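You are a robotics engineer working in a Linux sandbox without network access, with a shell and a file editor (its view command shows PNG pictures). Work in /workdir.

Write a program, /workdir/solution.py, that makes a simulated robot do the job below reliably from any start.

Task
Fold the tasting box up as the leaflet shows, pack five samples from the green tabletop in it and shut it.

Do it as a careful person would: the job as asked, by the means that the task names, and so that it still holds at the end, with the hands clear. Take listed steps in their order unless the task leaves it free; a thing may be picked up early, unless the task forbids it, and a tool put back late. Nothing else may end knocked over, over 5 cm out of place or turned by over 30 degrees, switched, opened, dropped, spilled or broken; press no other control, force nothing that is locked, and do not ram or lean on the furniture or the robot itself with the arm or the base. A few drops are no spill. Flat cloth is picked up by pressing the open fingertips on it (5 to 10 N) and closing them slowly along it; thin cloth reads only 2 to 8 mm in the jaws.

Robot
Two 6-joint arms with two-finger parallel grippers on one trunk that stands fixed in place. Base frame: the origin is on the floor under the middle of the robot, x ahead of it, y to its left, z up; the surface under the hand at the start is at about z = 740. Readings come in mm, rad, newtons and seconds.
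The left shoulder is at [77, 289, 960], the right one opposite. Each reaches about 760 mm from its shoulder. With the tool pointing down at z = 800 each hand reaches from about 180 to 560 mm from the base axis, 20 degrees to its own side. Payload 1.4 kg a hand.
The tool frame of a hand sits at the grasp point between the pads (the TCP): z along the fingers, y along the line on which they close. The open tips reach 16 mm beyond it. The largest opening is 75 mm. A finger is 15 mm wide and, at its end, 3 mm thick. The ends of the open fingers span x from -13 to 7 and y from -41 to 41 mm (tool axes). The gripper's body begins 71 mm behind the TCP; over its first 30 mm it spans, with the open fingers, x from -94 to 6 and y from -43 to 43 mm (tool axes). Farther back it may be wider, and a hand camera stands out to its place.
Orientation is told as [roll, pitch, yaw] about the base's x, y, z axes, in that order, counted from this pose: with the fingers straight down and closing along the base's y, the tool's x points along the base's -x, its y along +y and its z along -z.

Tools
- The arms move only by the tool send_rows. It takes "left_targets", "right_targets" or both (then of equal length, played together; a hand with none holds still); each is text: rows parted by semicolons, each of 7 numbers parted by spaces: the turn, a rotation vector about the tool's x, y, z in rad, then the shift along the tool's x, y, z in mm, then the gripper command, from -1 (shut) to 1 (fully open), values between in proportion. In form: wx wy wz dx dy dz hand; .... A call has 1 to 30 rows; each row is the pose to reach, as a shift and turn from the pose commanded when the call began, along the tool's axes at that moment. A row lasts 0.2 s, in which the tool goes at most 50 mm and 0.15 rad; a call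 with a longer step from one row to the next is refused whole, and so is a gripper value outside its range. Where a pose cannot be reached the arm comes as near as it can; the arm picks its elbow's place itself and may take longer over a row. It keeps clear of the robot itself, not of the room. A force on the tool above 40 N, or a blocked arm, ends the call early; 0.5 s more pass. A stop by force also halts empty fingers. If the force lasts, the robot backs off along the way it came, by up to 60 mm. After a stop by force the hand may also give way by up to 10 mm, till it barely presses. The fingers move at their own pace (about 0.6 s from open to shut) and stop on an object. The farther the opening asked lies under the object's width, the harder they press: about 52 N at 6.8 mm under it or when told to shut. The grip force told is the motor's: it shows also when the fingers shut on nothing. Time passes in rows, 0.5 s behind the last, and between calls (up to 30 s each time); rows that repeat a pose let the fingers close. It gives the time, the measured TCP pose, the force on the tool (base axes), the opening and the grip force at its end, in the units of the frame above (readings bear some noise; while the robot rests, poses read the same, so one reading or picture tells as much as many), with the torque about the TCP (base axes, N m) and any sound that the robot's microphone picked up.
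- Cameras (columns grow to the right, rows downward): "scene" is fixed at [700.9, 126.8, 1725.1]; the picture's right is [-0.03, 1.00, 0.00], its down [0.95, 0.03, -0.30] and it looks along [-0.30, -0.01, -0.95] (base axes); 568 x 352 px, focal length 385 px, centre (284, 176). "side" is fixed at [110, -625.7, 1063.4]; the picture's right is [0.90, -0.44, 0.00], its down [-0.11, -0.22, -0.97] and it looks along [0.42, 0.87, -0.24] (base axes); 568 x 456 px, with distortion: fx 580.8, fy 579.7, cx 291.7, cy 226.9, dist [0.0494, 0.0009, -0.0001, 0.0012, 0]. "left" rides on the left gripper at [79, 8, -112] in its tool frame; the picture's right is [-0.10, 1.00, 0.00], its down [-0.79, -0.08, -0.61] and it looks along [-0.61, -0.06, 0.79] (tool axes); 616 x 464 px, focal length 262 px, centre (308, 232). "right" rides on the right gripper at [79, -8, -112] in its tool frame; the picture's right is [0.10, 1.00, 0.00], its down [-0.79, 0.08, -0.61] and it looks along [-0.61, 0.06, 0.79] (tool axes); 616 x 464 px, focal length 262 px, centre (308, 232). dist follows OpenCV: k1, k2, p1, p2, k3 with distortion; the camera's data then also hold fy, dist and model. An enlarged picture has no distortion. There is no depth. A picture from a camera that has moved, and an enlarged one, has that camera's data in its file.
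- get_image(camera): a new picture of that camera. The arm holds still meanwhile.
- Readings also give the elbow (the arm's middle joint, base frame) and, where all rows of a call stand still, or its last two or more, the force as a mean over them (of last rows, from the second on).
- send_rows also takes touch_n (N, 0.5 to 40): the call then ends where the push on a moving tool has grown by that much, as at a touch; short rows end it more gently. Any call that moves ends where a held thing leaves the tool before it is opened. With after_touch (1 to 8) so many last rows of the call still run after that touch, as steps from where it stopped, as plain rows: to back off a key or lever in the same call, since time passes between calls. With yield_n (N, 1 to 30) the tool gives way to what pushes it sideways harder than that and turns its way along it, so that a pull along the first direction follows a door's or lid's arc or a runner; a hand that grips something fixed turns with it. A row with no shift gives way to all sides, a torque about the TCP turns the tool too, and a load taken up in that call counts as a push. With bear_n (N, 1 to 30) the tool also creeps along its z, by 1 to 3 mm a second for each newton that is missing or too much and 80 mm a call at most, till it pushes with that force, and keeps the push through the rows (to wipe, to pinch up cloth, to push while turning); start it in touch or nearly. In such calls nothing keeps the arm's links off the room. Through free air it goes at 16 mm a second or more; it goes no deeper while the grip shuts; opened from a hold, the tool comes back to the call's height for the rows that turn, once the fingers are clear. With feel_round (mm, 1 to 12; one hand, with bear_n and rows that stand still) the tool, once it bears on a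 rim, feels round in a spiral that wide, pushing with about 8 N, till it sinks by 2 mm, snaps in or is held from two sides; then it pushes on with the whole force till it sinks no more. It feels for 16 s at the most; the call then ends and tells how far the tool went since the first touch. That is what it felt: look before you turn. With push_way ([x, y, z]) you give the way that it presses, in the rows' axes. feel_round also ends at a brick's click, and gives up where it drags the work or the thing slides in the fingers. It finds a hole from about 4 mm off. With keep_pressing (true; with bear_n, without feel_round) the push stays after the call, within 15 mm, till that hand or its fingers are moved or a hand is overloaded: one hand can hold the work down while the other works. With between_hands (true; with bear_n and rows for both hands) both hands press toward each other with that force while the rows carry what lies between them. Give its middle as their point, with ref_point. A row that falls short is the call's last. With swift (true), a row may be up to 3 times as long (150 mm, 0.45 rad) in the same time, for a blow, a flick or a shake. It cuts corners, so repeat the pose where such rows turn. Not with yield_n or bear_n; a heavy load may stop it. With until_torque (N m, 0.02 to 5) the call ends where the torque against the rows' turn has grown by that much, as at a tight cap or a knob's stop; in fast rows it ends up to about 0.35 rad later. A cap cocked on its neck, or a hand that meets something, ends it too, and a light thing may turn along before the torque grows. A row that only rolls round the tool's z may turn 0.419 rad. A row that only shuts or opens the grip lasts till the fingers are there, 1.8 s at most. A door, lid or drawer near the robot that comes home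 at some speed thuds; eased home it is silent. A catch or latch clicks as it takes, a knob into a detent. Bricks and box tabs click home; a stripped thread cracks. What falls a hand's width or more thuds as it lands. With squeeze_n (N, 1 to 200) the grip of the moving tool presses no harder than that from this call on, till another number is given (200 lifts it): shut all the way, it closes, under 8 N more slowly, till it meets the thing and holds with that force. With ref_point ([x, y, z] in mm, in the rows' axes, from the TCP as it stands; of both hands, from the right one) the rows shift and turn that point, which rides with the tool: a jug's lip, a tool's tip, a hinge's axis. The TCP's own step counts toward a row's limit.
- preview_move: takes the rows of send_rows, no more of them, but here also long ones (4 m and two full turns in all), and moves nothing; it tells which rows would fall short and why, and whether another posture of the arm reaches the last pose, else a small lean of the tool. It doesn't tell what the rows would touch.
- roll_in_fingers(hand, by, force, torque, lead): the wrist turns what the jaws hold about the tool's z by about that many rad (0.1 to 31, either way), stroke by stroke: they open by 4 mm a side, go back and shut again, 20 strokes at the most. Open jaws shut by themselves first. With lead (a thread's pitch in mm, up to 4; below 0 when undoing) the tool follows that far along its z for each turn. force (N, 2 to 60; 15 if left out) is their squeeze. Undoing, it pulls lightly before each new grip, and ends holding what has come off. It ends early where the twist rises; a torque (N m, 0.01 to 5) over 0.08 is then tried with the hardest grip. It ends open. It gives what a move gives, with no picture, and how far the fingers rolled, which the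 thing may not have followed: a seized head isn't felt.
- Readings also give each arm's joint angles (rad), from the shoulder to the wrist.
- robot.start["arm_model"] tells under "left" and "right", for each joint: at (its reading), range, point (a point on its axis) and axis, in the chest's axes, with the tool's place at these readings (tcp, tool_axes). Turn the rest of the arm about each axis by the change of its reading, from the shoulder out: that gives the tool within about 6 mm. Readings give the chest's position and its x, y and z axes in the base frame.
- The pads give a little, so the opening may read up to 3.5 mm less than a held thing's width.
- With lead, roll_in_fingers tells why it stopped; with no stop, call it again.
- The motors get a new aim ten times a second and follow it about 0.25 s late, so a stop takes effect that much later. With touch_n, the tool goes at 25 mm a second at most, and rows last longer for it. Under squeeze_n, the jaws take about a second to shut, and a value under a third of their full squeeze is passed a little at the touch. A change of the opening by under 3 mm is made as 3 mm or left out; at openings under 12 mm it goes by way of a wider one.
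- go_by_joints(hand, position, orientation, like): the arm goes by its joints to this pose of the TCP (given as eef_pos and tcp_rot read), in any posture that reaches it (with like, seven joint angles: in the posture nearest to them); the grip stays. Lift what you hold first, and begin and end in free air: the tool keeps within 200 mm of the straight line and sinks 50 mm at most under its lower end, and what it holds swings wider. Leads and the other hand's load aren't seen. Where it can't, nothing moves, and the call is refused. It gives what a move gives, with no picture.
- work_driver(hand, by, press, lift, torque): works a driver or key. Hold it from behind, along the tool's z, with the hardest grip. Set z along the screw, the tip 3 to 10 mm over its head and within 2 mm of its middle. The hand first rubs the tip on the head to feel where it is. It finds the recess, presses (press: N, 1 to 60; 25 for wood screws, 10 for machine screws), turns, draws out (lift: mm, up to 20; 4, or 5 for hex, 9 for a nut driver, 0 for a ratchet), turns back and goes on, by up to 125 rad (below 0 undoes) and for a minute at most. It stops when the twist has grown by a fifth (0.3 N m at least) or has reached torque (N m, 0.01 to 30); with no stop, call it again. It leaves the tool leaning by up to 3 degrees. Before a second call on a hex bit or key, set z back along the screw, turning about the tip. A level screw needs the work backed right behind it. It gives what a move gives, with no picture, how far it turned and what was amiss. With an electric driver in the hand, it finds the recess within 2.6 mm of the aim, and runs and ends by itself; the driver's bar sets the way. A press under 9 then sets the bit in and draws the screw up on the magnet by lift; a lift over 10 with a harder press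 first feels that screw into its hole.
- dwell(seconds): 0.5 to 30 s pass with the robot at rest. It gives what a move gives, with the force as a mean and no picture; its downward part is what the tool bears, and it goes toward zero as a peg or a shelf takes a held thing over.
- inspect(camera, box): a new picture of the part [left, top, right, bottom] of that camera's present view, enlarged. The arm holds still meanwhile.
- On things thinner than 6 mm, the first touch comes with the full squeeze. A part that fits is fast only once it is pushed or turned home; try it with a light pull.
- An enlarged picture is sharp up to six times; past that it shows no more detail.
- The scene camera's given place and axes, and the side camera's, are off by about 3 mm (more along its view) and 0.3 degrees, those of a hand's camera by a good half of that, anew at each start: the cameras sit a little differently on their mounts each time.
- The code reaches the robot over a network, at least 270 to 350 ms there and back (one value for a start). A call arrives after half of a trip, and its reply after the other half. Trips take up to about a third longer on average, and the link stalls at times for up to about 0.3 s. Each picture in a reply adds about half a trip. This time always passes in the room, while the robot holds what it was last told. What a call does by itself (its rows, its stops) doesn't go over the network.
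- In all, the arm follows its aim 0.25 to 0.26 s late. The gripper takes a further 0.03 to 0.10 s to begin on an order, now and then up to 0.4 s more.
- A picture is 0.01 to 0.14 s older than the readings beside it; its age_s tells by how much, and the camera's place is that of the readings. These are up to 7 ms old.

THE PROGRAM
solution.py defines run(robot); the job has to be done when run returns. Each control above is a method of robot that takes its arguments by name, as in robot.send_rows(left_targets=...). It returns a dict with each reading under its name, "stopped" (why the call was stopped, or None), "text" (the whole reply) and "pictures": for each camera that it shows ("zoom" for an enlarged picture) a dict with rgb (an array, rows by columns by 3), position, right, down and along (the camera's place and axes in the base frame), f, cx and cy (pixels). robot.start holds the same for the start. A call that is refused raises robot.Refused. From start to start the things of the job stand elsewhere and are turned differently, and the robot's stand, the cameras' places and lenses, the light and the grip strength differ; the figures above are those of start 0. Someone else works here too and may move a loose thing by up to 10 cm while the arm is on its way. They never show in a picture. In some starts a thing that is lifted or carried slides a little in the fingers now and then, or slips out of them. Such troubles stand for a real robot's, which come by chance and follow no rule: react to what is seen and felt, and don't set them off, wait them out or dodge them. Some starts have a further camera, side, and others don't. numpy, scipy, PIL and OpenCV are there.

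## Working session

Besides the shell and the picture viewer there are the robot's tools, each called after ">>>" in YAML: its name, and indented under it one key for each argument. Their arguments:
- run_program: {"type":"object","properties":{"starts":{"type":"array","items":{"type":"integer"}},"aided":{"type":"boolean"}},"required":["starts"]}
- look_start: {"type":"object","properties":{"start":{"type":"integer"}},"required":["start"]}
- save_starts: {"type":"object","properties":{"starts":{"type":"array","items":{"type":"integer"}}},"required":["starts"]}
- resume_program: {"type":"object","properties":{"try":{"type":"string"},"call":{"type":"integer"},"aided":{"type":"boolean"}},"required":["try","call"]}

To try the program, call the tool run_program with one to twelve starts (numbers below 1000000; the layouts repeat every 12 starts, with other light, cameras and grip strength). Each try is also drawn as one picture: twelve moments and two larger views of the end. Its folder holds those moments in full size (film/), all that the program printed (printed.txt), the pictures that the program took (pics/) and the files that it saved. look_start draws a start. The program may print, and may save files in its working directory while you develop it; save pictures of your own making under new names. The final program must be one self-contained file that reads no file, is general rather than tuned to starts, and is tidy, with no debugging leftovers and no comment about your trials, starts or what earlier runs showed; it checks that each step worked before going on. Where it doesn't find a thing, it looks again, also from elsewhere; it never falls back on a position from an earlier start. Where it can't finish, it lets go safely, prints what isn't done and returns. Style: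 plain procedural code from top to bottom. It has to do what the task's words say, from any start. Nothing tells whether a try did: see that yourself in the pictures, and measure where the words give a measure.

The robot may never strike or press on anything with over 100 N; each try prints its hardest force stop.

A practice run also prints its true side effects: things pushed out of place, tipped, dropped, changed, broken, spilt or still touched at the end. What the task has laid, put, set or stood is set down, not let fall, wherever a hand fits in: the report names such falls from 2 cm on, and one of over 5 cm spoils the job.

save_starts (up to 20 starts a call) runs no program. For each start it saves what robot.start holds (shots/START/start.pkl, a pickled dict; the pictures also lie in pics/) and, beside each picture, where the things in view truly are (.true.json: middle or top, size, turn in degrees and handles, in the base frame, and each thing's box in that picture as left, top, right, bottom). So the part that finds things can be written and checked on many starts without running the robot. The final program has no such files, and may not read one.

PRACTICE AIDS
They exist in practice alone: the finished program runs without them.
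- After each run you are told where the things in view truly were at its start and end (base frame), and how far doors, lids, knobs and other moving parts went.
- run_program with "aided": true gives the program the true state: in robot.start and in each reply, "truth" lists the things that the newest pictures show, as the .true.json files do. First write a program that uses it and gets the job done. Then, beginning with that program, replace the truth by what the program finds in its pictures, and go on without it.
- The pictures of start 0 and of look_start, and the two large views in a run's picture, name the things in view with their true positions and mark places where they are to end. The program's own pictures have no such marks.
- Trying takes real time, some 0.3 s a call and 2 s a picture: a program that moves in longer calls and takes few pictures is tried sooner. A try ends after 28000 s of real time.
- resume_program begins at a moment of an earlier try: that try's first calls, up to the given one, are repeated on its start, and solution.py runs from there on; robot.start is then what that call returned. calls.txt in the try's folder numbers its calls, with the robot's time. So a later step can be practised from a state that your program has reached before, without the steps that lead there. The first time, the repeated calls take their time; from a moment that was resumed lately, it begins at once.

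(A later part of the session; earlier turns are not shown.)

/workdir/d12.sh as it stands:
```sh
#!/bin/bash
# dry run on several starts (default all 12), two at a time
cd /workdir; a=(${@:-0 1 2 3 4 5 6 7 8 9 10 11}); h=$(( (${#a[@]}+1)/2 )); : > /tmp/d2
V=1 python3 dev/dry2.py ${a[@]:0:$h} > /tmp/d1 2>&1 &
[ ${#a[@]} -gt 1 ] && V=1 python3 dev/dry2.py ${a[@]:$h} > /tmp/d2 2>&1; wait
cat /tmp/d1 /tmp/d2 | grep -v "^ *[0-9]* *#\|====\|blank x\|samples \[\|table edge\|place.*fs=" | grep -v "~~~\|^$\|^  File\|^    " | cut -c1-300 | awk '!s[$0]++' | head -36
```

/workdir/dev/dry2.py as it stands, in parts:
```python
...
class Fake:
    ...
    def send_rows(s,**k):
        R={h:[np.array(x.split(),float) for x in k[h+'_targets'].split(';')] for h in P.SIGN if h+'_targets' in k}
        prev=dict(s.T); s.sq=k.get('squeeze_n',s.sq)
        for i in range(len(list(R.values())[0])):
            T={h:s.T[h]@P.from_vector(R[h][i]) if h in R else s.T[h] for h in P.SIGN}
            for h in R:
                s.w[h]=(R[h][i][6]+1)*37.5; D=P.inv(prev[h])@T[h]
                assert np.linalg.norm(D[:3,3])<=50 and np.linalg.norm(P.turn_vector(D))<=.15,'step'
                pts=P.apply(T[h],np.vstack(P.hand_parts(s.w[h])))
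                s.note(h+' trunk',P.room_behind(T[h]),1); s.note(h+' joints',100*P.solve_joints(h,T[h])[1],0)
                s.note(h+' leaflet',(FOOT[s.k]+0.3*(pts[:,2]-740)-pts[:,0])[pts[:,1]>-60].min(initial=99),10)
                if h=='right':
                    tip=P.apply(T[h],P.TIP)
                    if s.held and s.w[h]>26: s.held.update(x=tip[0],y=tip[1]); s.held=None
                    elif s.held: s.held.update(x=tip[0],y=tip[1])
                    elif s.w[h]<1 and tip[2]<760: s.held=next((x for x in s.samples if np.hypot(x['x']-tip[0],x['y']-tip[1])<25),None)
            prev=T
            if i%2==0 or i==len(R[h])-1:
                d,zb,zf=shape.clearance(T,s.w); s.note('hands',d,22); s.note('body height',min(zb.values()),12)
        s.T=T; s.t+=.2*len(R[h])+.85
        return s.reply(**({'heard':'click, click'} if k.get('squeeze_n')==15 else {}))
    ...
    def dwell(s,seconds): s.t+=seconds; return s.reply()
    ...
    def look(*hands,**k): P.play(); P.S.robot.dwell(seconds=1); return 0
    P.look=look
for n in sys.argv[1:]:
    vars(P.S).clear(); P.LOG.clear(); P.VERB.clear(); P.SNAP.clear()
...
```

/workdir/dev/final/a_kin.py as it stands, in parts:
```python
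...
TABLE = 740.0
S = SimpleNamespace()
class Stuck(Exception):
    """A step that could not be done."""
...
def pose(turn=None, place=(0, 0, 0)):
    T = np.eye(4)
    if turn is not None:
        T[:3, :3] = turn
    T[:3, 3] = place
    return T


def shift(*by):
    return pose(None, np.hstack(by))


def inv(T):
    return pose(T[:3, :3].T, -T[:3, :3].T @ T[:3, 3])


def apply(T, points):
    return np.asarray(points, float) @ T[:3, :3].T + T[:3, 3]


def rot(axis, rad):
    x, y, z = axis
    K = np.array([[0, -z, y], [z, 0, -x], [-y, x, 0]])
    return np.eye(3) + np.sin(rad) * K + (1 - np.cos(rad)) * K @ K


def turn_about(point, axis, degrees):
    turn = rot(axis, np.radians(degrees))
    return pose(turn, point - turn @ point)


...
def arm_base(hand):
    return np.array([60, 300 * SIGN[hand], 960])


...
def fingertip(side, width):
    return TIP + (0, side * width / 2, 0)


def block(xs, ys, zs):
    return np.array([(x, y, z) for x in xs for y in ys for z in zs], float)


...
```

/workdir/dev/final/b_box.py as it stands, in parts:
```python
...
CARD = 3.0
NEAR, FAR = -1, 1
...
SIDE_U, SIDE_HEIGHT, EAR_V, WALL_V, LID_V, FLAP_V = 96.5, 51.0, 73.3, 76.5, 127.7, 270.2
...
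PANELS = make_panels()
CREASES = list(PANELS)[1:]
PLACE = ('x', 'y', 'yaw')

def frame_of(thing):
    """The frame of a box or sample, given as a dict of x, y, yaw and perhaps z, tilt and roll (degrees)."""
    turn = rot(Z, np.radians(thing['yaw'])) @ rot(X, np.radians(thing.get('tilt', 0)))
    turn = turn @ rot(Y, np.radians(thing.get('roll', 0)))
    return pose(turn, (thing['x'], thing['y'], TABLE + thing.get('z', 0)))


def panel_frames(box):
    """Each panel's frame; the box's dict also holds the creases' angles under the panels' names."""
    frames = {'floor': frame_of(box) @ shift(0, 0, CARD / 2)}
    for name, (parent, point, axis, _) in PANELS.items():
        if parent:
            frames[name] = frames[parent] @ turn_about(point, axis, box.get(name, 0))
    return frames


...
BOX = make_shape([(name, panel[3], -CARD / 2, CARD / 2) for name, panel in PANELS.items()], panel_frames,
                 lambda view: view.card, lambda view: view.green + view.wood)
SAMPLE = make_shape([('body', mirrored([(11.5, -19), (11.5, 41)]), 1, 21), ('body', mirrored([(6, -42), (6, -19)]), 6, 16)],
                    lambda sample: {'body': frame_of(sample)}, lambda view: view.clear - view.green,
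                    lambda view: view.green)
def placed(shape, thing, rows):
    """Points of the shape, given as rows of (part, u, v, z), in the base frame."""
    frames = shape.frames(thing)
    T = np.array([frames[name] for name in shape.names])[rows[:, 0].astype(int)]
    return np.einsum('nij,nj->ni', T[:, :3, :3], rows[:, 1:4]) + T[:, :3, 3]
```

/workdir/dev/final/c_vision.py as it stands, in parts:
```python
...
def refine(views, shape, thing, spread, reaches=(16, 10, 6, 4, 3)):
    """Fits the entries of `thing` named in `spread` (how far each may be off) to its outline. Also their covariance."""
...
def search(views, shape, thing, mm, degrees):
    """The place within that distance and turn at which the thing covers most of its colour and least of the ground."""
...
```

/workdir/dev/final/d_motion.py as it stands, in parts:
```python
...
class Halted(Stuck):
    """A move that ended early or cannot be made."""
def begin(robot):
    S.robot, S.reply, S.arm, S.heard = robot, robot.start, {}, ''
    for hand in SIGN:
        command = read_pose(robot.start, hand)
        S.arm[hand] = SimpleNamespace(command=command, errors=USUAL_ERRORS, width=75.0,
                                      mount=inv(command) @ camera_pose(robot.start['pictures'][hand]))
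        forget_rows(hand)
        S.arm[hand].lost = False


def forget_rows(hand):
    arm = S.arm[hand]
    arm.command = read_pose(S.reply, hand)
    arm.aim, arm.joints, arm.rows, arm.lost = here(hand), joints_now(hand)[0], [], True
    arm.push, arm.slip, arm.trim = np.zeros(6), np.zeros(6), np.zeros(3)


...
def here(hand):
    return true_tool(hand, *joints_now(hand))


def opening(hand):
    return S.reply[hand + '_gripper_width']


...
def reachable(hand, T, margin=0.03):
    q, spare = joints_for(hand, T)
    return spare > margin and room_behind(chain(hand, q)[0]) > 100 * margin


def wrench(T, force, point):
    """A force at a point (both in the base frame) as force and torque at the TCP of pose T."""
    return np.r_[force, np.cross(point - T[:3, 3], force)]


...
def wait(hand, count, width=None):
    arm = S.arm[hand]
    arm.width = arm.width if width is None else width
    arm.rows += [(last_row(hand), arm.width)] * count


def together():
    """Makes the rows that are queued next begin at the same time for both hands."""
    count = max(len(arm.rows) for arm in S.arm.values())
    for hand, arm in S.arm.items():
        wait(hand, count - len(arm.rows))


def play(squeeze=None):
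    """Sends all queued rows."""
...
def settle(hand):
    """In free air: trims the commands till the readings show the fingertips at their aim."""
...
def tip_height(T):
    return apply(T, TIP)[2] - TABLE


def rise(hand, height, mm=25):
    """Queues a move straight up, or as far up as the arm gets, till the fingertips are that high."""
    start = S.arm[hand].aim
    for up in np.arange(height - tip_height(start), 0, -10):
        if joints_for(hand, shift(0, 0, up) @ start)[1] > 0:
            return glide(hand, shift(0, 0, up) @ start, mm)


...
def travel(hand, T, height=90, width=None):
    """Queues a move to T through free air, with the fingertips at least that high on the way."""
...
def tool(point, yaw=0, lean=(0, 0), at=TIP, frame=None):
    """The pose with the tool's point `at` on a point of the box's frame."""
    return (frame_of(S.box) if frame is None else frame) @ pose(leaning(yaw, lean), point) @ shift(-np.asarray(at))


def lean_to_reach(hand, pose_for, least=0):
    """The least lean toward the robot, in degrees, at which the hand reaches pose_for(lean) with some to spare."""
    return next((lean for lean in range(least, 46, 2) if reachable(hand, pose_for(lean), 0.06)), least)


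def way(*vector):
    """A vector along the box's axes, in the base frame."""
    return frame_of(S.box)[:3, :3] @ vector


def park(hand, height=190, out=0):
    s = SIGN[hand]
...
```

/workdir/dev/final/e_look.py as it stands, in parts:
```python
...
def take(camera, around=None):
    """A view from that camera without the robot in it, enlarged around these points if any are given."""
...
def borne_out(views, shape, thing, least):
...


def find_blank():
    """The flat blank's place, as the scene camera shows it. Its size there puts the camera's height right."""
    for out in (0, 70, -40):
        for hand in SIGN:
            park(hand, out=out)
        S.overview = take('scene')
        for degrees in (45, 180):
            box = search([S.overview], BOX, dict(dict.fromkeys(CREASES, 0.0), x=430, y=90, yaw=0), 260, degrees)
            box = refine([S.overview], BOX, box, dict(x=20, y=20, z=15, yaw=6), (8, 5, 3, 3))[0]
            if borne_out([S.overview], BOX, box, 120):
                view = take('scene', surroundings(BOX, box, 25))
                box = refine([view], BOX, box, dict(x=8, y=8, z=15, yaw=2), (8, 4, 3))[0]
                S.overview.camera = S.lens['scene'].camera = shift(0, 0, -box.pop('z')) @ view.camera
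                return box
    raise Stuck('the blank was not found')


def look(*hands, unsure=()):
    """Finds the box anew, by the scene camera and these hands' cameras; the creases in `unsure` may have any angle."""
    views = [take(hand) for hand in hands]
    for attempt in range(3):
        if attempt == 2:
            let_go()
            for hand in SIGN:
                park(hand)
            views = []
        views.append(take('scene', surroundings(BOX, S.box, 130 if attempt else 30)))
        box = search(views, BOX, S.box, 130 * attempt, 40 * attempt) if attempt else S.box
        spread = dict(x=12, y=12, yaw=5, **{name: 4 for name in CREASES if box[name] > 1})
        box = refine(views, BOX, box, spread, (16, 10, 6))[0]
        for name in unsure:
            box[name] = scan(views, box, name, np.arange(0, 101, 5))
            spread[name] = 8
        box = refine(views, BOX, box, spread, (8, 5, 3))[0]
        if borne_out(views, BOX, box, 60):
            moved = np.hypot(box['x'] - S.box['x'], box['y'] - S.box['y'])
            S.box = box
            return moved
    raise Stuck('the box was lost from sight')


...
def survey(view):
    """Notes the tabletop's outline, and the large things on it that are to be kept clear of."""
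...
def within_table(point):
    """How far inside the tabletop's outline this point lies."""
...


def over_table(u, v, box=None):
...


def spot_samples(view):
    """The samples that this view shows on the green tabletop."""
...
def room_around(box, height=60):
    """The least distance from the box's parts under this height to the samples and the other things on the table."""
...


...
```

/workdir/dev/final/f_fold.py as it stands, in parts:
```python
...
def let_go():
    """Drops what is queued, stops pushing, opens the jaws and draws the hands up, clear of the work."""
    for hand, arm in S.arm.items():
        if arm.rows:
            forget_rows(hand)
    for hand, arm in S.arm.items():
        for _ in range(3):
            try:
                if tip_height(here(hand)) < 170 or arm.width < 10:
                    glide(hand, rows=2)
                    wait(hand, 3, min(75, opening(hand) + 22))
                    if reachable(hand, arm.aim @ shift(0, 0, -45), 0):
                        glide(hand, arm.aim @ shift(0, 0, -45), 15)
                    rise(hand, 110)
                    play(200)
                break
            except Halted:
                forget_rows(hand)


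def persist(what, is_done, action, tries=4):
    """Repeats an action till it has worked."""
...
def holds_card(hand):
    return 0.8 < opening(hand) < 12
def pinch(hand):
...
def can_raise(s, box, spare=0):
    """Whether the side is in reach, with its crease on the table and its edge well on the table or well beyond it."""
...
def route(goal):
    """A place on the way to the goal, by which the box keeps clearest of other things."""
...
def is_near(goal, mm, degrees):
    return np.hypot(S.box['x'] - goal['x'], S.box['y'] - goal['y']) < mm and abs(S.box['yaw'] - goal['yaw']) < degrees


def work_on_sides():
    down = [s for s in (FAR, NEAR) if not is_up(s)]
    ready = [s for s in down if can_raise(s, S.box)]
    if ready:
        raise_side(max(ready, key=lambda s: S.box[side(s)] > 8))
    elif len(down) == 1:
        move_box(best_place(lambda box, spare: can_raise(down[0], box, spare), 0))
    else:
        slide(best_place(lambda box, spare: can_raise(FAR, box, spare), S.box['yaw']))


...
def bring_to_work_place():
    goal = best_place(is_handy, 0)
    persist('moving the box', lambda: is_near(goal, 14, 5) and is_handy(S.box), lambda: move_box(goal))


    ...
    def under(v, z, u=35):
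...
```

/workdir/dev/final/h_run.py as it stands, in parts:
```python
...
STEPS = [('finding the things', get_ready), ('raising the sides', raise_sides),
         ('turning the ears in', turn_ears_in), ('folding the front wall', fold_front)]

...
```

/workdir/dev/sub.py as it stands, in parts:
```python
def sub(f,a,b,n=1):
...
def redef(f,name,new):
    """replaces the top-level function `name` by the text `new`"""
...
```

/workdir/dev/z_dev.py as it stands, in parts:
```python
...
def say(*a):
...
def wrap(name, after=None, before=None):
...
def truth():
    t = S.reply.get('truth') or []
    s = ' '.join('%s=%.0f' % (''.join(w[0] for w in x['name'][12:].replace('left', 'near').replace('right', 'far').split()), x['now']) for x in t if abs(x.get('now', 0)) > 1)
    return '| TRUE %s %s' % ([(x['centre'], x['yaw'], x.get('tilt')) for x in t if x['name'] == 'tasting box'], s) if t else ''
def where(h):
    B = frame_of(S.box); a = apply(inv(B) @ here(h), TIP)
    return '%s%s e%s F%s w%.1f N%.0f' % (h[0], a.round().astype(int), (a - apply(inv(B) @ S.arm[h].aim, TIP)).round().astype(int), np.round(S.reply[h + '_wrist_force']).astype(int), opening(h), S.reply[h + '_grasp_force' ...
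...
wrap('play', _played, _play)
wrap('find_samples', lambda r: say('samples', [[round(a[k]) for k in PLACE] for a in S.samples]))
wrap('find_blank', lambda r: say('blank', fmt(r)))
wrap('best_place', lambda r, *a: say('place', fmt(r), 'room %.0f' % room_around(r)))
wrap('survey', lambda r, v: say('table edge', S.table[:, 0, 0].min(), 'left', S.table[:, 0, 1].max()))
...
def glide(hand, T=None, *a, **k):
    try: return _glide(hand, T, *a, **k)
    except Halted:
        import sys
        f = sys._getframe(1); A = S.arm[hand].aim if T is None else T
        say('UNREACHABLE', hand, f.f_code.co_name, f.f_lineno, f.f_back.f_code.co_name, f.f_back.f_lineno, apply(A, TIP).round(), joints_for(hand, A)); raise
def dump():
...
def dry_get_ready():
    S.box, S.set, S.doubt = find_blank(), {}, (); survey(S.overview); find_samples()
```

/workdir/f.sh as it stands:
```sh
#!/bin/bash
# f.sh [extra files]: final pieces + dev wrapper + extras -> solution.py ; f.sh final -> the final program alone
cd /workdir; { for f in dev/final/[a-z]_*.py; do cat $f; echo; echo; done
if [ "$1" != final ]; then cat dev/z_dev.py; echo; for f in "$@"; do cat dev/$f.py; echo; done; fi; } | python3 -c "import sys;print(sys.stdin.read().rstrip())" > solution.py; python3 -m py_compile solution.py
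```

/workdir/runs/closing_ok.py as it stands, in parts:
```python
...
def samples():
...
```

```bash
cd /workdir; cat > dev/final/g_lid.py <<'E'
# ---------------------------------------------------------------- steps 6 and 7: back wall, wings, tuck flap
# The right hand holds the tray by its front wall and turns and tips it, so that the left hand gets at the lid.

def pointing(point, along, backs):
    """A tool at this point, its fingers pointing `along` and their broad backs turned toward `backs`."""
    z = np.array(along) / np.linalg.norm(along)
    y = np.cross(backs, z) / np.linalg.norm(np.cross(backs, z))
    return pose(np.c_[np.cross(y, z), y, z], point)


TRAY_GRIP = tool((-42, -73, 14), 0, (-33, 0), frame=np.eye(4))
PINCHES = {'far wing': pointing((120, 243, 0), (-0.2, -1, 0), X), 'near wing': pointing((-120, 243, 0), (0.2, -1, 0), -X),
           'flap': pointing((45, 297, 0), (0.3, -1, 0), X)}
STAND_OFF = shift(0, 0, -46)


def pinch_on(name, box, **angles):
    return panel_frames({**box, **angles})[name] @ PINCHES[name]


def box_top():
    return placed(BOX, S.box, BOX.rim)[:, 2].max() - TABLE


def hold_tray():
    """The right hand pinches the doubled front wall from above."""
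    travel(R, shift(0, 0, 60) @ frame_of(S.box) @ TRAY_GRIP, 75, 36)
    if look(R) > 15:
        raise Halted('the box has moved')
    glide(R, shift(0, 0, 60) @ frame_of(S.box) @ TRAY_GRIP)
    settle(R)
    glide(R, frame_of(S.box) @ TRAY_GRIP, 10)
    wait(R, 1)
    pinch(R)
    S.grip = TRAY_GRIP


def tip_tray(degrees):
    for S.box['tip'] in np.linspace(S.box['tip'], degrees, 2 + int(abs(degrees - S.box['tip']) / 8))[1:].tolist():
        glide(R, frame_of(S.box) @ S.grip, 10, 0.06)


def release_tray():
    tip_tray(0)
    S.grip = None
    wait(R, 2)
    wait(R, 3, 36)
    rise(R, 78, 20)


def look_at_tray(*hands, unsure=()):
    """Checks that the tray is still held, and notes how it lies in the fingers."""
    play()
    if not holds_card(R):
        S.grip, S.box['tip'] = None, 0
        raise Halted('the tray has slipped out of the fingers')
    look(*hands, unsure=unsure)
    if S.grip is None:
        raise Halted('the tray had to be put down')
    S.grip = inv(frame_of(S.box)) @ S.arm[R].aim


def bring_tray(handiest, tip, left_poses):
    """Takes the tray to a place at which, tipped, it leaves the left hand free to take left_poses(box)."""
    def suits(box, spare):
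        margin, tipped = 0.02 + spare / 100, {**box, 'tip': tip}
        return (all(reachable(R, frame_of(b) @ TRAY_GRIP, margin) for b in (box, tipped))
                and all(reachable(L, T, margin) for T in left_poses(tipped)))

    for _ in range(3):
        if S.grip is not None and suits(S.box, 2):
            return
        park(L, box_top() + 25)
        play()
        if S.grip is None:
            hold_tray()
        goal = best_place(suits, handiest)
        for box in (S.box, route(goal), goal):
            glide(R, shift(0, 0, 3) @ frame_of(box) @ S.grip, 10, 0.05)
        S.box = goal
        glide(R, frame_of(S.box) @ S.grip, rows=2)
        look_at_tray()
        if suits(S.box, -1):
            return
    raise Halted('the tray did not get to its place')


def take_panel(name, tip):
    """The left hand waits off the panel's free end while the tray is tipped, and then pinches the panel."""
    travel(L, pinch_on(name, S.box, tip=tip) @ STAND_OFF, box_top() + 25, 62)
    together()
    tip_tray(tip)
    look_at_tray(L)
    glide(L, pinch_on(name, S.box) @ STAND_OFF, 15)
    settle(L)
    glide(L, pinch_on(name, S.box), 12)
    wait(L, 1)
    pinch(L)


def leave_panel(width):
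    wait(L, 1)
    wait(L, 3, width)
    glide(L, S.arm[L].aim @ STAND_OFF, 15)
    look_at_tray(L, unsure=S.doubt)
    tip_tray(0)
    together()


def raise_back():
    """The left hand holds the lid up by a wing while the tray is let down, and then bends the back wall upright."""
    def poses(box):
        return [pinch_on('far wing', box) @ STAND_OFF] + [pinch_on('far wing', box, tip=t, back=b, lid=l)
                                                          for t, b, l in ((0, 54, 0), (0, 104, -10))]

    def bend(tip, back, lid, force):
        S.box.update(tip=tip, back=back, lid=lid)
        frame, left, right = panel_frames(S.box)['lid'], pinch_on('far wing', S.box), frame_of(S.box) @ S.grip
        hinge, push = apply(frame, LID_V * Y), force * frame[:3, 2]
        glide(L, left, 50, 0.15, wrench(left, push, hinge), rows=5)
        glide(R, right, 50, 0.15, wrench(right, -push, hinge) + np.r_[-6 * Z * (tip == 0 < force), 0, 0, 0], rows=5)
        together()

    S.doubt, bent = ('back', 'lid'), S.box['back'] + S.box['lid']
    tip = max(0, 40 - bent)
    bring_tray((420, 120, 55), tip, poses)
    take_panel('far wing', tip)
    for stage in ((30, 12, 0, 1.3), (20, 26, 0, 2), (10, 40, 0, 2.6), (0, 54, 0, 3.2), (0, 70, 0, 5), (0, 82, 0, 6),
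                  (0, 94, -4, 7), (0, 104, -10, 8)):
        if stage[1] > bent:
            bend(*stage)
    dwell(6)
    for stage in ((0, 75, 5, 0), (0, 55, 10, 0), (10, 43, 11, 0)):
        bend(*stage)
    leave_panel(62)


def raise_back_wall():
    park(R)
    find_samples(5)
    persist('raising the back wall', lambda: S.box['back'] > 30, raise_back)


def fold_panel(name, top, rest, seconds, tip, handiest):
    """Pinches a wing or the flap and turns it about its crease to `top`, from where it springs back to `rest`."""
    def poses(box):
        turned = [pinch_on(name, box, **{name: angle}) for angle in (S.box[name], rest, top / 2, top)]
        return turned + [T @ STAND_OFF for T in turned[:2]]

    S.doubt = (name,)
    bring_tray(handiest, tip, poses)
    take_panel(name, tip)
    for angle in np.linspace(S.box[name], top, 13)[1:]:
        glide(L, pinch_on(name, S.box, **{name: angle}), rad=0.12)
    wait(L, 3)
    dwell(seconds)
    S.set[name] = holds_card(L)
    for S.box[name] in np.linspace(top, rest, 6)[1:].tolist():
        glide(L, pinch_on(name, S.box), rad=0.14)
    leave_panel(30)


def fold_wings_and_flap():
    for name, least, *how in (('far wing', 76, 155, 88, 8, 12, (445, 115, 70)), ('near wing', 76, 155, 88, 8, 15, (445, 115, 70)),
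                              ('flap', 35, 102, 49, 0.5, 0, (420, 80, 0))):
        persist(f'folding the {name}', lambda: S.set.get(name) and S.box[name] > least, lambda: fold_panel(name, *how))
    park(L, box_top() + 25)
    release_tray()
E
cat > dev/final/h_pack.py <<'E'
# ---------------------------------------------------------------- packing

SLOTS = (62, 33, 4, -25, -54)


def points_around(sample):
    """The outlines of everything else on the table."""
    box = placed(BOX, S.box, BOX.rim)
    return np.vstack([S.fixtures, box[box[:, 2] < TABLE + 60, :2]]
                     + [placed(SAMPLE, other, SAMPLE.rim)[:, :2] for other in S.samples if other is not sample])


def across(frame, u, v, z, lean):
    """The right hand's jaws across a sample that lies along the frame's v."""
    return tool((u, v, z), 90, (-lean, -22), frame=frame)


def plan_grasp(sample, others, spare=0):
    """The hand's pose, its opening and the fingertips' height for picking this sample up, or None if it can't be."""
    frame = frame_of({**sample, 'yaw': (sample['yaw'] + 135) % 180 - 135})
    u, v, _ = apply(inv(frame), np.c_[others, 0 * others[:, 0]]).T
    gaps = np.array([(s * u)[(np.abs(v) < 24) & (s * u > 0)].min(initial=99) - 12.5 for s in (NEAR, FAR)])
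    near, far = np.clip((gaps - 7) / 2, 4, 15)
    for lean in range(0, 15 - spare, 2) if gaps.min() > 11 + spare else ():
        z = max(8, 5.5 + (25 + near + far) / 2 * np.sin(np.radians(lean)))
        if all(reachable(R, across(frame, (far - near) / 2, 0, z + up, lean), 0.07) for up in (0, 60)):
            return across(frame, (far - near) / 2, 0, z, lean), 25 + near + far, z
    return None


def look_at_sample(sample):
    """Sets the sample's place right by the right hand's camera."""
    view = take(R)
    near = search([view], SAMPLE, sample, 16, 12)
    found = refine([view], SAMPLE, near, dict(x=8, y=8, yaw=8), (10, 6, 4, 3))[0]
    if not borne_out([view], SAMPLE, found, 12):
        S.samples = []
        raise Halted('the sample is not where it was')
    sample.update(found)


def drag(sample):
    """Presses the shut fingers on a sample that is too far off or too crowded, and draws it to a free place."""
    def on_top(place, z, lean):
        return tool((place['x'], place['y'], z), np.degrees(bearing) - 90, -lean * np.array([np.cos(bearing), np.sin(bearing)]),
                    frame=shift(0, 0, TABLE))

    def moved(mm, turn):
        return {**sample, 'x': sample['x'] - mm * np.cos(bearing + turn), 'y': sample['y'] - mm * np.sin(bearing + turn)}

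    def room(place):
        return tree.query(placed(SAMPLE, place, SAMPLE.rim[::2])[:, :2])[0].min()

    others = points_around(sample)
    tree, bearing = cKDTree(others), np.arctan2(sample['y'] - arm_base(R)[1], sample['x'] - arm_base(R)[0])
    least = min(8, room(sample) - 1)
    goal = next((moved(mm, turn) for mm in range(30, 260, 15) for turn in np.radians((0, 20, -20, 45, -45, 90, -90, 135, -135, 180))
                 if within_table([moved(mm, turn)[key] for key in 'xy']) > 50 and plan_grasp(moved(mm, turn), others, 6)
                 and all(room(moved(part, turn)) > least for part in range(10, mm + 15, 10))), None)
    if goal is None:
        raise Halted('there is no free way for a sample')
    lean = next((lean for lean in range(0, 60, 2)
                 if all(reachable(R, on_top(place, z, lean), 0.05) for place in (sample, goal) for z in (22, 60))), 60)
    travel(R, on_top(sample, 50, lean), 70, 0)
    look_at_sample(sample)
    glide(R, on_top(sample, 36, lean), 10)
    settle(R)
    glide(R, on_top(sample, 24, lean), 3)
    glide(R, push=-7 * Z, rows=3)
    ahead = on_top(goal, 24, lean)[:3, 3] - S.arm[R].aim[:3, 3]
    glide(R, on_top(goal, 24, lean), 7, push=4 * ahead / np.linalg.norm(ahead) - 7 * Z)
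    wait(R, 2)
    glide(R, rows=2)
    rise(R, 70, 15)
    S.samples = []


def holds_sample():
    play()
    return 17 < opening(R) < 31


def put_in(z):
    """Lowers the sample into the freest of the five places in the tray, and lets go. Tells whether it was held till then."""
    slot = max(SLOTS, key=lambda u: min([28] + [abs(u - taken) for taken in S.packed]))
    lean = lean_to_reach(R, lambda lean: across(frame_of(S.box), slot, 2, 80, lean), slot // 12)
    travel(R, across(frame_of(S.box), slot - 8, 2, 78, lean), 78)
    if not holds_sample():
        return False
    look(R)
    lean = lean_to_reach(R, lambda lean: across(frame_of(S.box), slot, 2, 80, lean), slot // 12)
    travel(R, across(frame_of(S.box), slot - 8, 2, 72, lean), 72)
    settle(R)
    glide(R, across(frame_of(S.box), slot - 8, 2, 32, lean), 14)
    if not holds_sample():
        return False
    glide(R, across(frame_of(S.box), slot - 8, 2, z + 4, lean), 5)
    glide(R, across(frame_of(S.box), slot, 2, z + 4, lean), 4)
    wait(R, 1)
    wait(R, 3, 31)
    S.packed.append(slot)
    return True


def pack_one():
    if not S.samples:
        park(R, 80)
        find_samples(5 - len(S.packed))
    S.doubt = ()
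    sample = min(S.samples, key=lambda s: (plan_grasp(s, points_around(s)) is None, s['x']))
    plan = plan_grasp(sample, points_around(sample))
    if plan:
        travel(R, shift(0, 0, 45) @ plan[0], 78, plan[1])
        look_at_sample(sample)
        plan = plan_grasp(sample, points_around(sample), -3)
    if not plan:
        return drag(sample)
    T, width, z = plan
    glide(R, shift(0, 0, 28) @ T, 12, width=width)
    settle(R)
    glide(R, T, 7)
    wait(R, 1)
    wait(R, 6, 0)
    play(25)
    S.samples.remove(sample)
    if not (holds_sample() and put_in(z)):
        print('A sample was missed or has slipped; looking again')
        wait(R, 3, width)
        S.samples = []
    rise(R, 78, 20)
    play(200)


def pack_samples():
    S.samples = []
    persist('packing the samples', lambda: len(S.packed) == 5, pack_one, 16)


# ---------------------------------------------------------------- step 8: shutting the lid

def outside(name, r, **angles):
    """The point on the outer face of the lid or flap, r from its crease, and the way into it, in the box's frame."""
    frame = inv(frame_of(S.box)) @ panel_frames({**S.box, **angles})[name]
    return apply(frame, PANELS[name][1] + (0, r, -CARD / 2)), frame[:3, 2]


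def behind_lid(back, lid, off=0, farther=0):
    """The left hand with its upper fingertip on the lid, or that far off it, and the way in which it pushes."""
    r, lean = (np.interp(back + lid, (55, 100, 125, 145, 165), table) for table in ((60, 54, 52, 50, 47), (57, 53, 52, 49, 43)))
    point, inward = outside('lid', r + farther, back=back, lid=lid)
    return tool(point - off * inward, 0, (-12, lean), fingertip(-1, 64)), way(*inward)


def push_lid(back, lid, force, rows=4):
    T, inward = behind_lid(back, lid)
    glide(L, T, push=force * inward, rows=rows, at=fingertip(-1, 64))


def poke(point, force=(0, 0, 0), mm=20, rows=1):
    """The right hand's shut fingers go to this point from the front."""
    glide(R, tool(point, 0, (-10, -45)), mm, push=way(*force), rows=rows)


def swing_lid():
    """The left hand pushes the lid over, against the right one at the front wall, which then curls the flap under."""
    back, lid, flap = (S.box[name] for name in ('back', 'lid', 'flap'))
    travel(R, tool((0, -105, 60), 0, (-10, -45)), 78, 0)
    travel(L, behind_lid(back, lid, 50, 60)[0], 130, 64)
    if look(L, R) > 15:
        raise Halted('the box has moved')
    glide(L, behind_lid(back, lid, 18, 50)[0])
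    glide(L, behind_lid(back, lid, 12)[0], 15)
    poke((0, -92, 25))
    settle(L)
    settle(R)
    poke((0, -80, 25), mm=4)
    together()
    for b, l, force in ((58, 15, 1.5), (72, 18, 2), (90, 20, 3), (91, 35, 4), (91, 45, 4), (91, 55, 4)):
        if b + l > back + lid:
            push_lid(max(b, back), max(l, lid), force)
    together()
    if lid < 66:
        point, inward = outside('flap', 28, back=90, lid=55)
        for stop in ((0, -105, 45), (0, -125, 120), point - 22 * inward):
            poke(stop)
        for angle in np.linspace(flap, 100, 5):
            point, inward = outside('flap', 28, back=90, lid=55, flap=angle)
            poke(point, inward * (angle - flap) / 10, rows=2)
        together()
        for angle in (61, 67, 73):
            point, inward = outside('flap', 28, back=90, lid=angle, flap=106)
            poke(point, 6 * inward, rows=3)
            push_lid(91, angle, 4, 3)
            together()
    S.box.update(back=88, lid=77, flap=90)


def tuck_flap():
    """While the left hand bears on the lid, the right one pushes the flap's edge off the front wall and inside it."""
    push_lid(91, 80, 4)
    together()
    poke((0, -85, 64))
    settle(R)
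    poke((0, -70, 61), mm=4)
    for v, force in ((-65, 5), (-61, 7)):
        poke((0, v, 61), (0, force, 0), rows=2)
        wait(R, 2)
    together()
    push_lid(91, 83, 4)
    together()
    poke((0, -85, 66), rows=3)
    poke((0, -105, 105))
    together()
    glide(L, rows=2)
    glide(L, S.arm[L].aim @ shift(0, 0, -60), 15)


def press_seam():
    """Presses the lid down till the fingertips rest on the front wall as well. Tells whether it went down."""
    def at(z):
        return tool((0, -65, z), 90, (-lean, 0))

    lean = lean_to_reach(R, lambda lean: tool((0, -65, 105), 90, (-lean, 0)))
    travel(R, at(100), 100, 0)
    settle(R)
    for z, force in ((72, 0), (54, 5)):
        glide(R, at(z), 4, push=-force * Z)
        wait(R, 3)
        play()
        down = tip_height(here(R)) < z + 7
        if not down:
            break
    glide(R, rows=2)
    rise(R, 110, 15)
    return down


def work_on_lid():
    S.doubt, S.set['lid'] = ('back', 'lid', 'flap'), False
    swing_lid()
    tuck_flap()
    park(L, 130)
    if press_seam():
        S.set['lid'] = True
        S.box.update(lid=90, flap=88)
    park(R, 110)
    look(unsure=('lid',))


def shut_lid():
    persist('shutting the lid', lambda: S.set.get('lid') and S.box['lid'] > 78, work_on_lid)
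E
git mv 2>/dev/null; mv dev/final/h_run.py dev/final/i_run.py
cat > /tmp/e2.py <<'E'
exec(open('/workdir/dev/sub.py').read())
redef('b','frame_of','''
def frame_of(thing):
    """The frame of a box or sample: a dict of x, y, yaw, and perhaps z, tilt, roll and a tip about the front edge."""
    turn = rot(Z, np.radians(thing['yaw'])) @ rot(X, np.radians(thing.get('tilt', 0)))
    turn = turn @ rot(Y, np.radians(thing.get('roll', 0)))
    return pose(turn, (thing['x'], thing['y'], TABLE + thing.get('z', 0))) @ turn_about(-78 * Y, X, thing.get('tip', 0))
''')
sub('e','x=430, y=90, yaw=0)','x=430, y=90, yaw=0, tip=0)')
sub('e','for name in CREASES if box[name] > 1})',"for name in CREASES + ['tip'] if box[name] > 1})")
redef('e','find_samples','''
def find_samples(count):
    """Finds that many samples on the tabletop by the scene camera; if it misses one, the right hand's camera looks too."""
    S.samples = []
    for spot in (None, (330, -200), (430, -120), (400, -330), (360, -40)):
        if spot:
            travel(R, tool((*spot, 230), 0, (-30, 0), frame=shift(0, 0, TABLE)), 230)
        for view in [take('scene', block((200, 760), (-380, 80), [TABLE]))] + ([take(R)] if spot else []):
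            for sample in spot_samples(view):
                u, v, _ = apply(inv(frame_of(S.box)), (sample['x'], sample['y'], 0))
                if (abs(u) > SIDE_U or abs(v) > WALL_V) and all(distance(sample, other) > 20 for other in S.samples):
                    S.samples.append(sample)
        if len(S.samples) >= count:
            return
    if not S.samples:
        raise Stuck('no sample was found on the tabletop')
''')
sub('b','def panel_frames(box):','''def distance(a, b):
    return np.hypot(a['x'] - b['x'], a['y'] - b['y'])


def panel_frames(box):''')
sub('e',"moved = np.hypot(box['x'] - S.box['x'], box['y'] - S.box['y'])\n            S.box = box","moved, S.box = distance(box, S.box), box")
sub('f',"np.hypot(S.box['x'] - goal['x'], S.box['y'] - goal['y']) < mm","distance(S.box, goal) < mm")
redef('f','best_place','''
def best_place(suits, handiest):
    """The place nearest to the handiest one (x, y, yaw) at which the box has room and that suits with the most to spare."""
    x, y, yaw = handiest
    offsets = sorted(block(range(-30, 80, 5), range(-40, 100, 10), (0, 6, -6) if yaw > 30 else [0]).tolist(),
                     key=lambda by: np.linalg.norm(np.multiply(by, (1, 0.5, 3))))
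    places = [{**S.box, 'x': x + dx, 'y': y + dy, 'yaw': yaw + turn} for dx, dy, turn in offsets]
    rooms = [room_around(box) * (over_table(0, 70, box) > 0) for box in places]
    for least, spare in ((26, 7), (14, 4), (5, 2), (2, 0)):
        for box, room in zip(places, rooms):
            if room > least and suits(box, spare):
                return box
    raise Stuck('no room for the box on the table')
''')
sub('f',"can_raise(down[0], box, spare), 0))","can_raise(down[0], box, spare), (395, 160, 0)))")
sub('f',"can_raise(FAR, box, spare), S.box['yaw']))","can_raise(FAR, box, spare), (395, 160, S.box['yaw'])))")
sub('f',"best_place(is_handy, 0)","best_place(is_handy, (395, 160, 0))")
sub('f','''            try:
                if tip_height(here(hand)) < 170 or arm.width < 10:
''','''            try:
                if hand == R and S.grip is not None:
                    release_tray()
                    play(200)
                elif tip_height(here(hand)) < 170 or arm.width < 10:
''')
sub('f','''            except Halted:
                forget_rows(hand)
''','''            except Halted:
                forget_rows(hand)
                S.grip = None if hand == R else S.grip
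''')
sub('d',"    S.robot, S.reply, S.arm, S.heard = robot, robot.start, {}, ''\n","    S.robot, S.reply, S.arm, S.heard, S.grip = robot, robot.start, {}, '', None\n")
sub('i',"S.box, S.set, S.doubt = find_blank(), {}, ()","S.box, S.set, S.doubt, S.packed = find_blank(), {}, (), []")
sub('i',"find_samples()","find_samples(5)",0)
sub('i',"""('folding the front wall', fold_front)]""","""('folding the front wall', fold_front),
         ('raising the back wall', raise_back_wall), ('folding the wings and the flap', fold_wings_and_flap),
         ('packing the samples', pack_samples), ('shutting the lid', shut_lid)]""")
z='/workdir/dev/z_dev.py'
sub(z,"S.box, S.set, S.doubt = find_blank(), {}, (); survey(S.overview); find_samples()","S.box, S.set, S.doubt, S.packed = find_blank(), {}, (), []; survey(S.overview); find_samples(5)")
sub(z,"wrap('find_samples', lambda r:","wrap('look_at_sample', lambda r, a: say('#%d' % S.robot.n, 'sample', [round(a[k]) for k in PLACE], truth()))\nwrap('find_samples', lambda r, *a:")
sub(z,"    return '| TRUE %s %s' %","    if 'pack' in STEP: s = str([(*[int(c) for c in x['centre']], int(x['yaw'])) for x in t if x['name'] == 'sample'])\n    return '| TRUE %s %s' %")
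sub('/workdir/dev/dry2.py',"    P.look=look\n","    P.look=look; P.look_at_sample=lambda s:None\n")
sub('/workdir/dev/dry2.py',"                    if s.held and s.w[h]>26:","                    if 'pack' in P.STEP and s.w[h]<1 and s.sq==200 and not s.held:\n                        for x in s.samples:\n                            if tip[2]<768 and np.hypot(x['x']-tip[0],x['y']-tip[1])<15: x.update(x=tip[0],y=tip[1])\n                    elif s.held and s.w[h]>26:")
sub('/workdir/dev/dry2.py',"elif s.w[h]<1 and tip[2]<760:","elif s.w[h]<1 and tip[2]<760 and 'pack' in P.STEP:")
E
python3 /tmp/e2.py; ./f.sh; ./d12.sh 0 7
```

```text
reached END rs#4 tei#82 ff#116 rbw#131 fwaf#150 ps#181 sl#222 wall 19
== start 0 time 691 calls 235 pics 6 cpu 19 {('fold_front', 'hands'): (19, 125), ('raise_back_wall', 'hands'): (18, 131)}
reached END rs#4 tei#87 ff#116 rbw#131 fwaf#150 ps#181 sl#218 wall 18
== start 7 time 680 calls 231 pics 5 cpu 18 {('turn_ears_in', 'right leaflet'): (6, 88), ('fold_front', 'hands'): (19, 125), ('raise_back_wall', 'hands'): (18, 131)}
```

```bash
cd /workdir; ./d12.sh | grep -v "^reached\|place" | sed "s/('fold_front', 'hands'): (19, 1..), //"; grep -h "place.*back\|place.*front=" /tmp/d1 /tmp/d2 | sed 's/.* x=/x=/' | paste - - - - | head -30
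```

```text
== start 0 time 691 calls 235 pics 6 cpu 19 {('raise_back_wall', 'hands'): (18, 131)}
== start 1 time 675 calls 231 pics 5 cpu 18 {('raise_back_wall', 'hands'): (17, 131)}
packing the samples: the right hand cannot reach there; looking again
STUCK in pack_samples packing the samples rs#4 tei#87 ff#116 rbw#131 fwaf#150 ps#181
== start 2 time 632 calls 226 pics 5 cpu 18 {('raise_back_wall', 'hands'): (18, 131)}
 622 STUCK packing the samples
== start 3 time 699 calls 238 pics 6 cpu 21 {('fold_front', 'hands'): (19, 127)}
== start 4 time 683 calls 231 pics 5 cpu 19 {('raise_back_wall', 'hands'): (18, 131)}
== start 5 time 721 calls 246 pics 6 cpu 21 {('raise_back_wall', 'hands'): (17, 142)}
== start 6 time 695 calls 235 pics 6 cpu 19 {('raise_back_wall', 'hands'): (17, 130)}
== start 7 time 680 calls 231 pics 5 cpu 18 {('turn_ears_in', 'right leaflet'): (6, 88), ('raise_back_wall', 'hands'): (18, 131)}
== start 8 time 700 calls 241 pics 5 cpu 19 {('raise_back_wall', 'hands'): (18, 141)}
== start 9 time 676 calls 231 pics 5 cpu 19 {('raise_back_wall', 'hands'): (18, 131)}
== start 10 time 715 calls 246 pics 6 cpu 21 {('fold_front', 'hands'): (19, 136)}
== start 11 time 674 calls 231 pics 5 cpu 19 {('raise_sides', 'left leaflet'): (6, 6), ('raise_back_wall', 'hands'): (18, 131)}
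x=420 y=120 yaw=55 room 61	x=445 y=115 yaw=70 room 59	x=420 y=80 yaw=0 room 60	x=420 y=120 yaw=55 room 84
x=445 y=115 yaw=70 room 73	x=420 y=80 yaw=0 room 47	x=420 y=120 yaw=55 room 36	x=440 y=115 yaw=70 room 29
x=420 y=80 yaw=0 room 49	x=420 y=140 yaw=55 room 30	x=445 y=125 yaw=70 room 32	x=420 y=90 yaw=0 room 29
x=420 y=120 yaw=55 room 32	x=435 y=115 yaw=70 room 28	x=420 y=80 yaw=0 room 43	x=420 y=120 yaw=55 room 157
x=445 y=115 yaw=70 room 150	x=420 y=80 yaw=0 room 153	x=420 y=120 yaw=55 room 34	x=445 y=115 yaw=70 room 39
x=420 y=110 yaw=0 room 35	x=420 y=120 yaw=55 room 28	x=435 y=115 yaw=70 room 26	x=420 y=80 yaw=0 room 41
x=420 y=120 yaw=55 room 90	x=445 y=115 yaw=70 room 78	x=420 y=80 yaw=0 room 101	x=420 y=120 yaw=55 room 114
x=445 y=115 yaw=70 room 102	x=420 y=80 yaw=0 room 107	x=420 y=120 yaw=55 room 64	x=445 y=115 yaw=70 room 43
x=420 y=80 yaw=0 room 46	x=420 y=120 yaw=55 room 41	x=445 y=115 yaw=70 room 40	x=420 y=80 yaw=0 room 43
```

```bash
cd /workdir; grep -h -m3 "UNREACH\|samples \[" /tmp/d1 | cut -c1-250; grep -h UNREACH /tmp/d1 | head -2 | cut -c1-250; ./d12.sh 2 >/dev/null; grep -h "samples \[" /tmp/d1 | tail -2
```

```text
   5 samples [[503, -108, 3], [548, -96, -3], [448, -106, 4], [621, -151, 15], [364, -112, 6]]
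 381 samples [[503, -108, 3], [448, -106, 4], [548, -96, -3], [364, -112, 6], [621, -151, 15]]
 541 samples [[503, -108, 3], [448, -106, 4], [548, -96, -3], [364, -112, 6], [621, -151, 15]]
 380 samples [[408, -179, 4], [513, -108, 0], [458, -127, -3], [338, -157, 17], [241, -138, 20]]
 541 samples [[408, -179, 4], [513, -108, 0], [458, -127, -3], [338, -157, 17], [241, -138, 20]]
```

```bash
cd /workdir; python3 - <<'E'
exec(open('/workdir/dev/sub.py').read())
sub('h',"    for lean in range(0, 15 - spare, 2) if gaps.min() > 11 + spare else ():\n        z = max(8, 5.5 + (25 + near + far) / 2 * np.sin(np.radians(lean)))",
"    for lean in sorted(range(spare - 14, 15 - spare, 2), key=abs) if gaps.min() > 11 + spare else ():\n        z = max(8, 5.5 + (25 + near + far) / 2 * np.sin(np.radians(abs(lean))))")
sub('h',"for lean in range(0, 60, 2)\n","for lean in sorted(range(-30, 60, 2), key=abs)\n")
sub('h',"points_around(sample), -3)","points_around(sample), -4)")
E
./f.sh; ./d12.sh 2 3| grep -v "^reached\|place"
```

```text
== start 2 time 675 calls 231 pics 5 cpu 17 {('fold_front', 'hands'): (19, 125), ('raise_back_wall', 'hands'): (18, 131)}
== start 3 time 699 calls 238 pics 6 cpu 18 {('fold_front', 'hands'): (19, 127)}
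```

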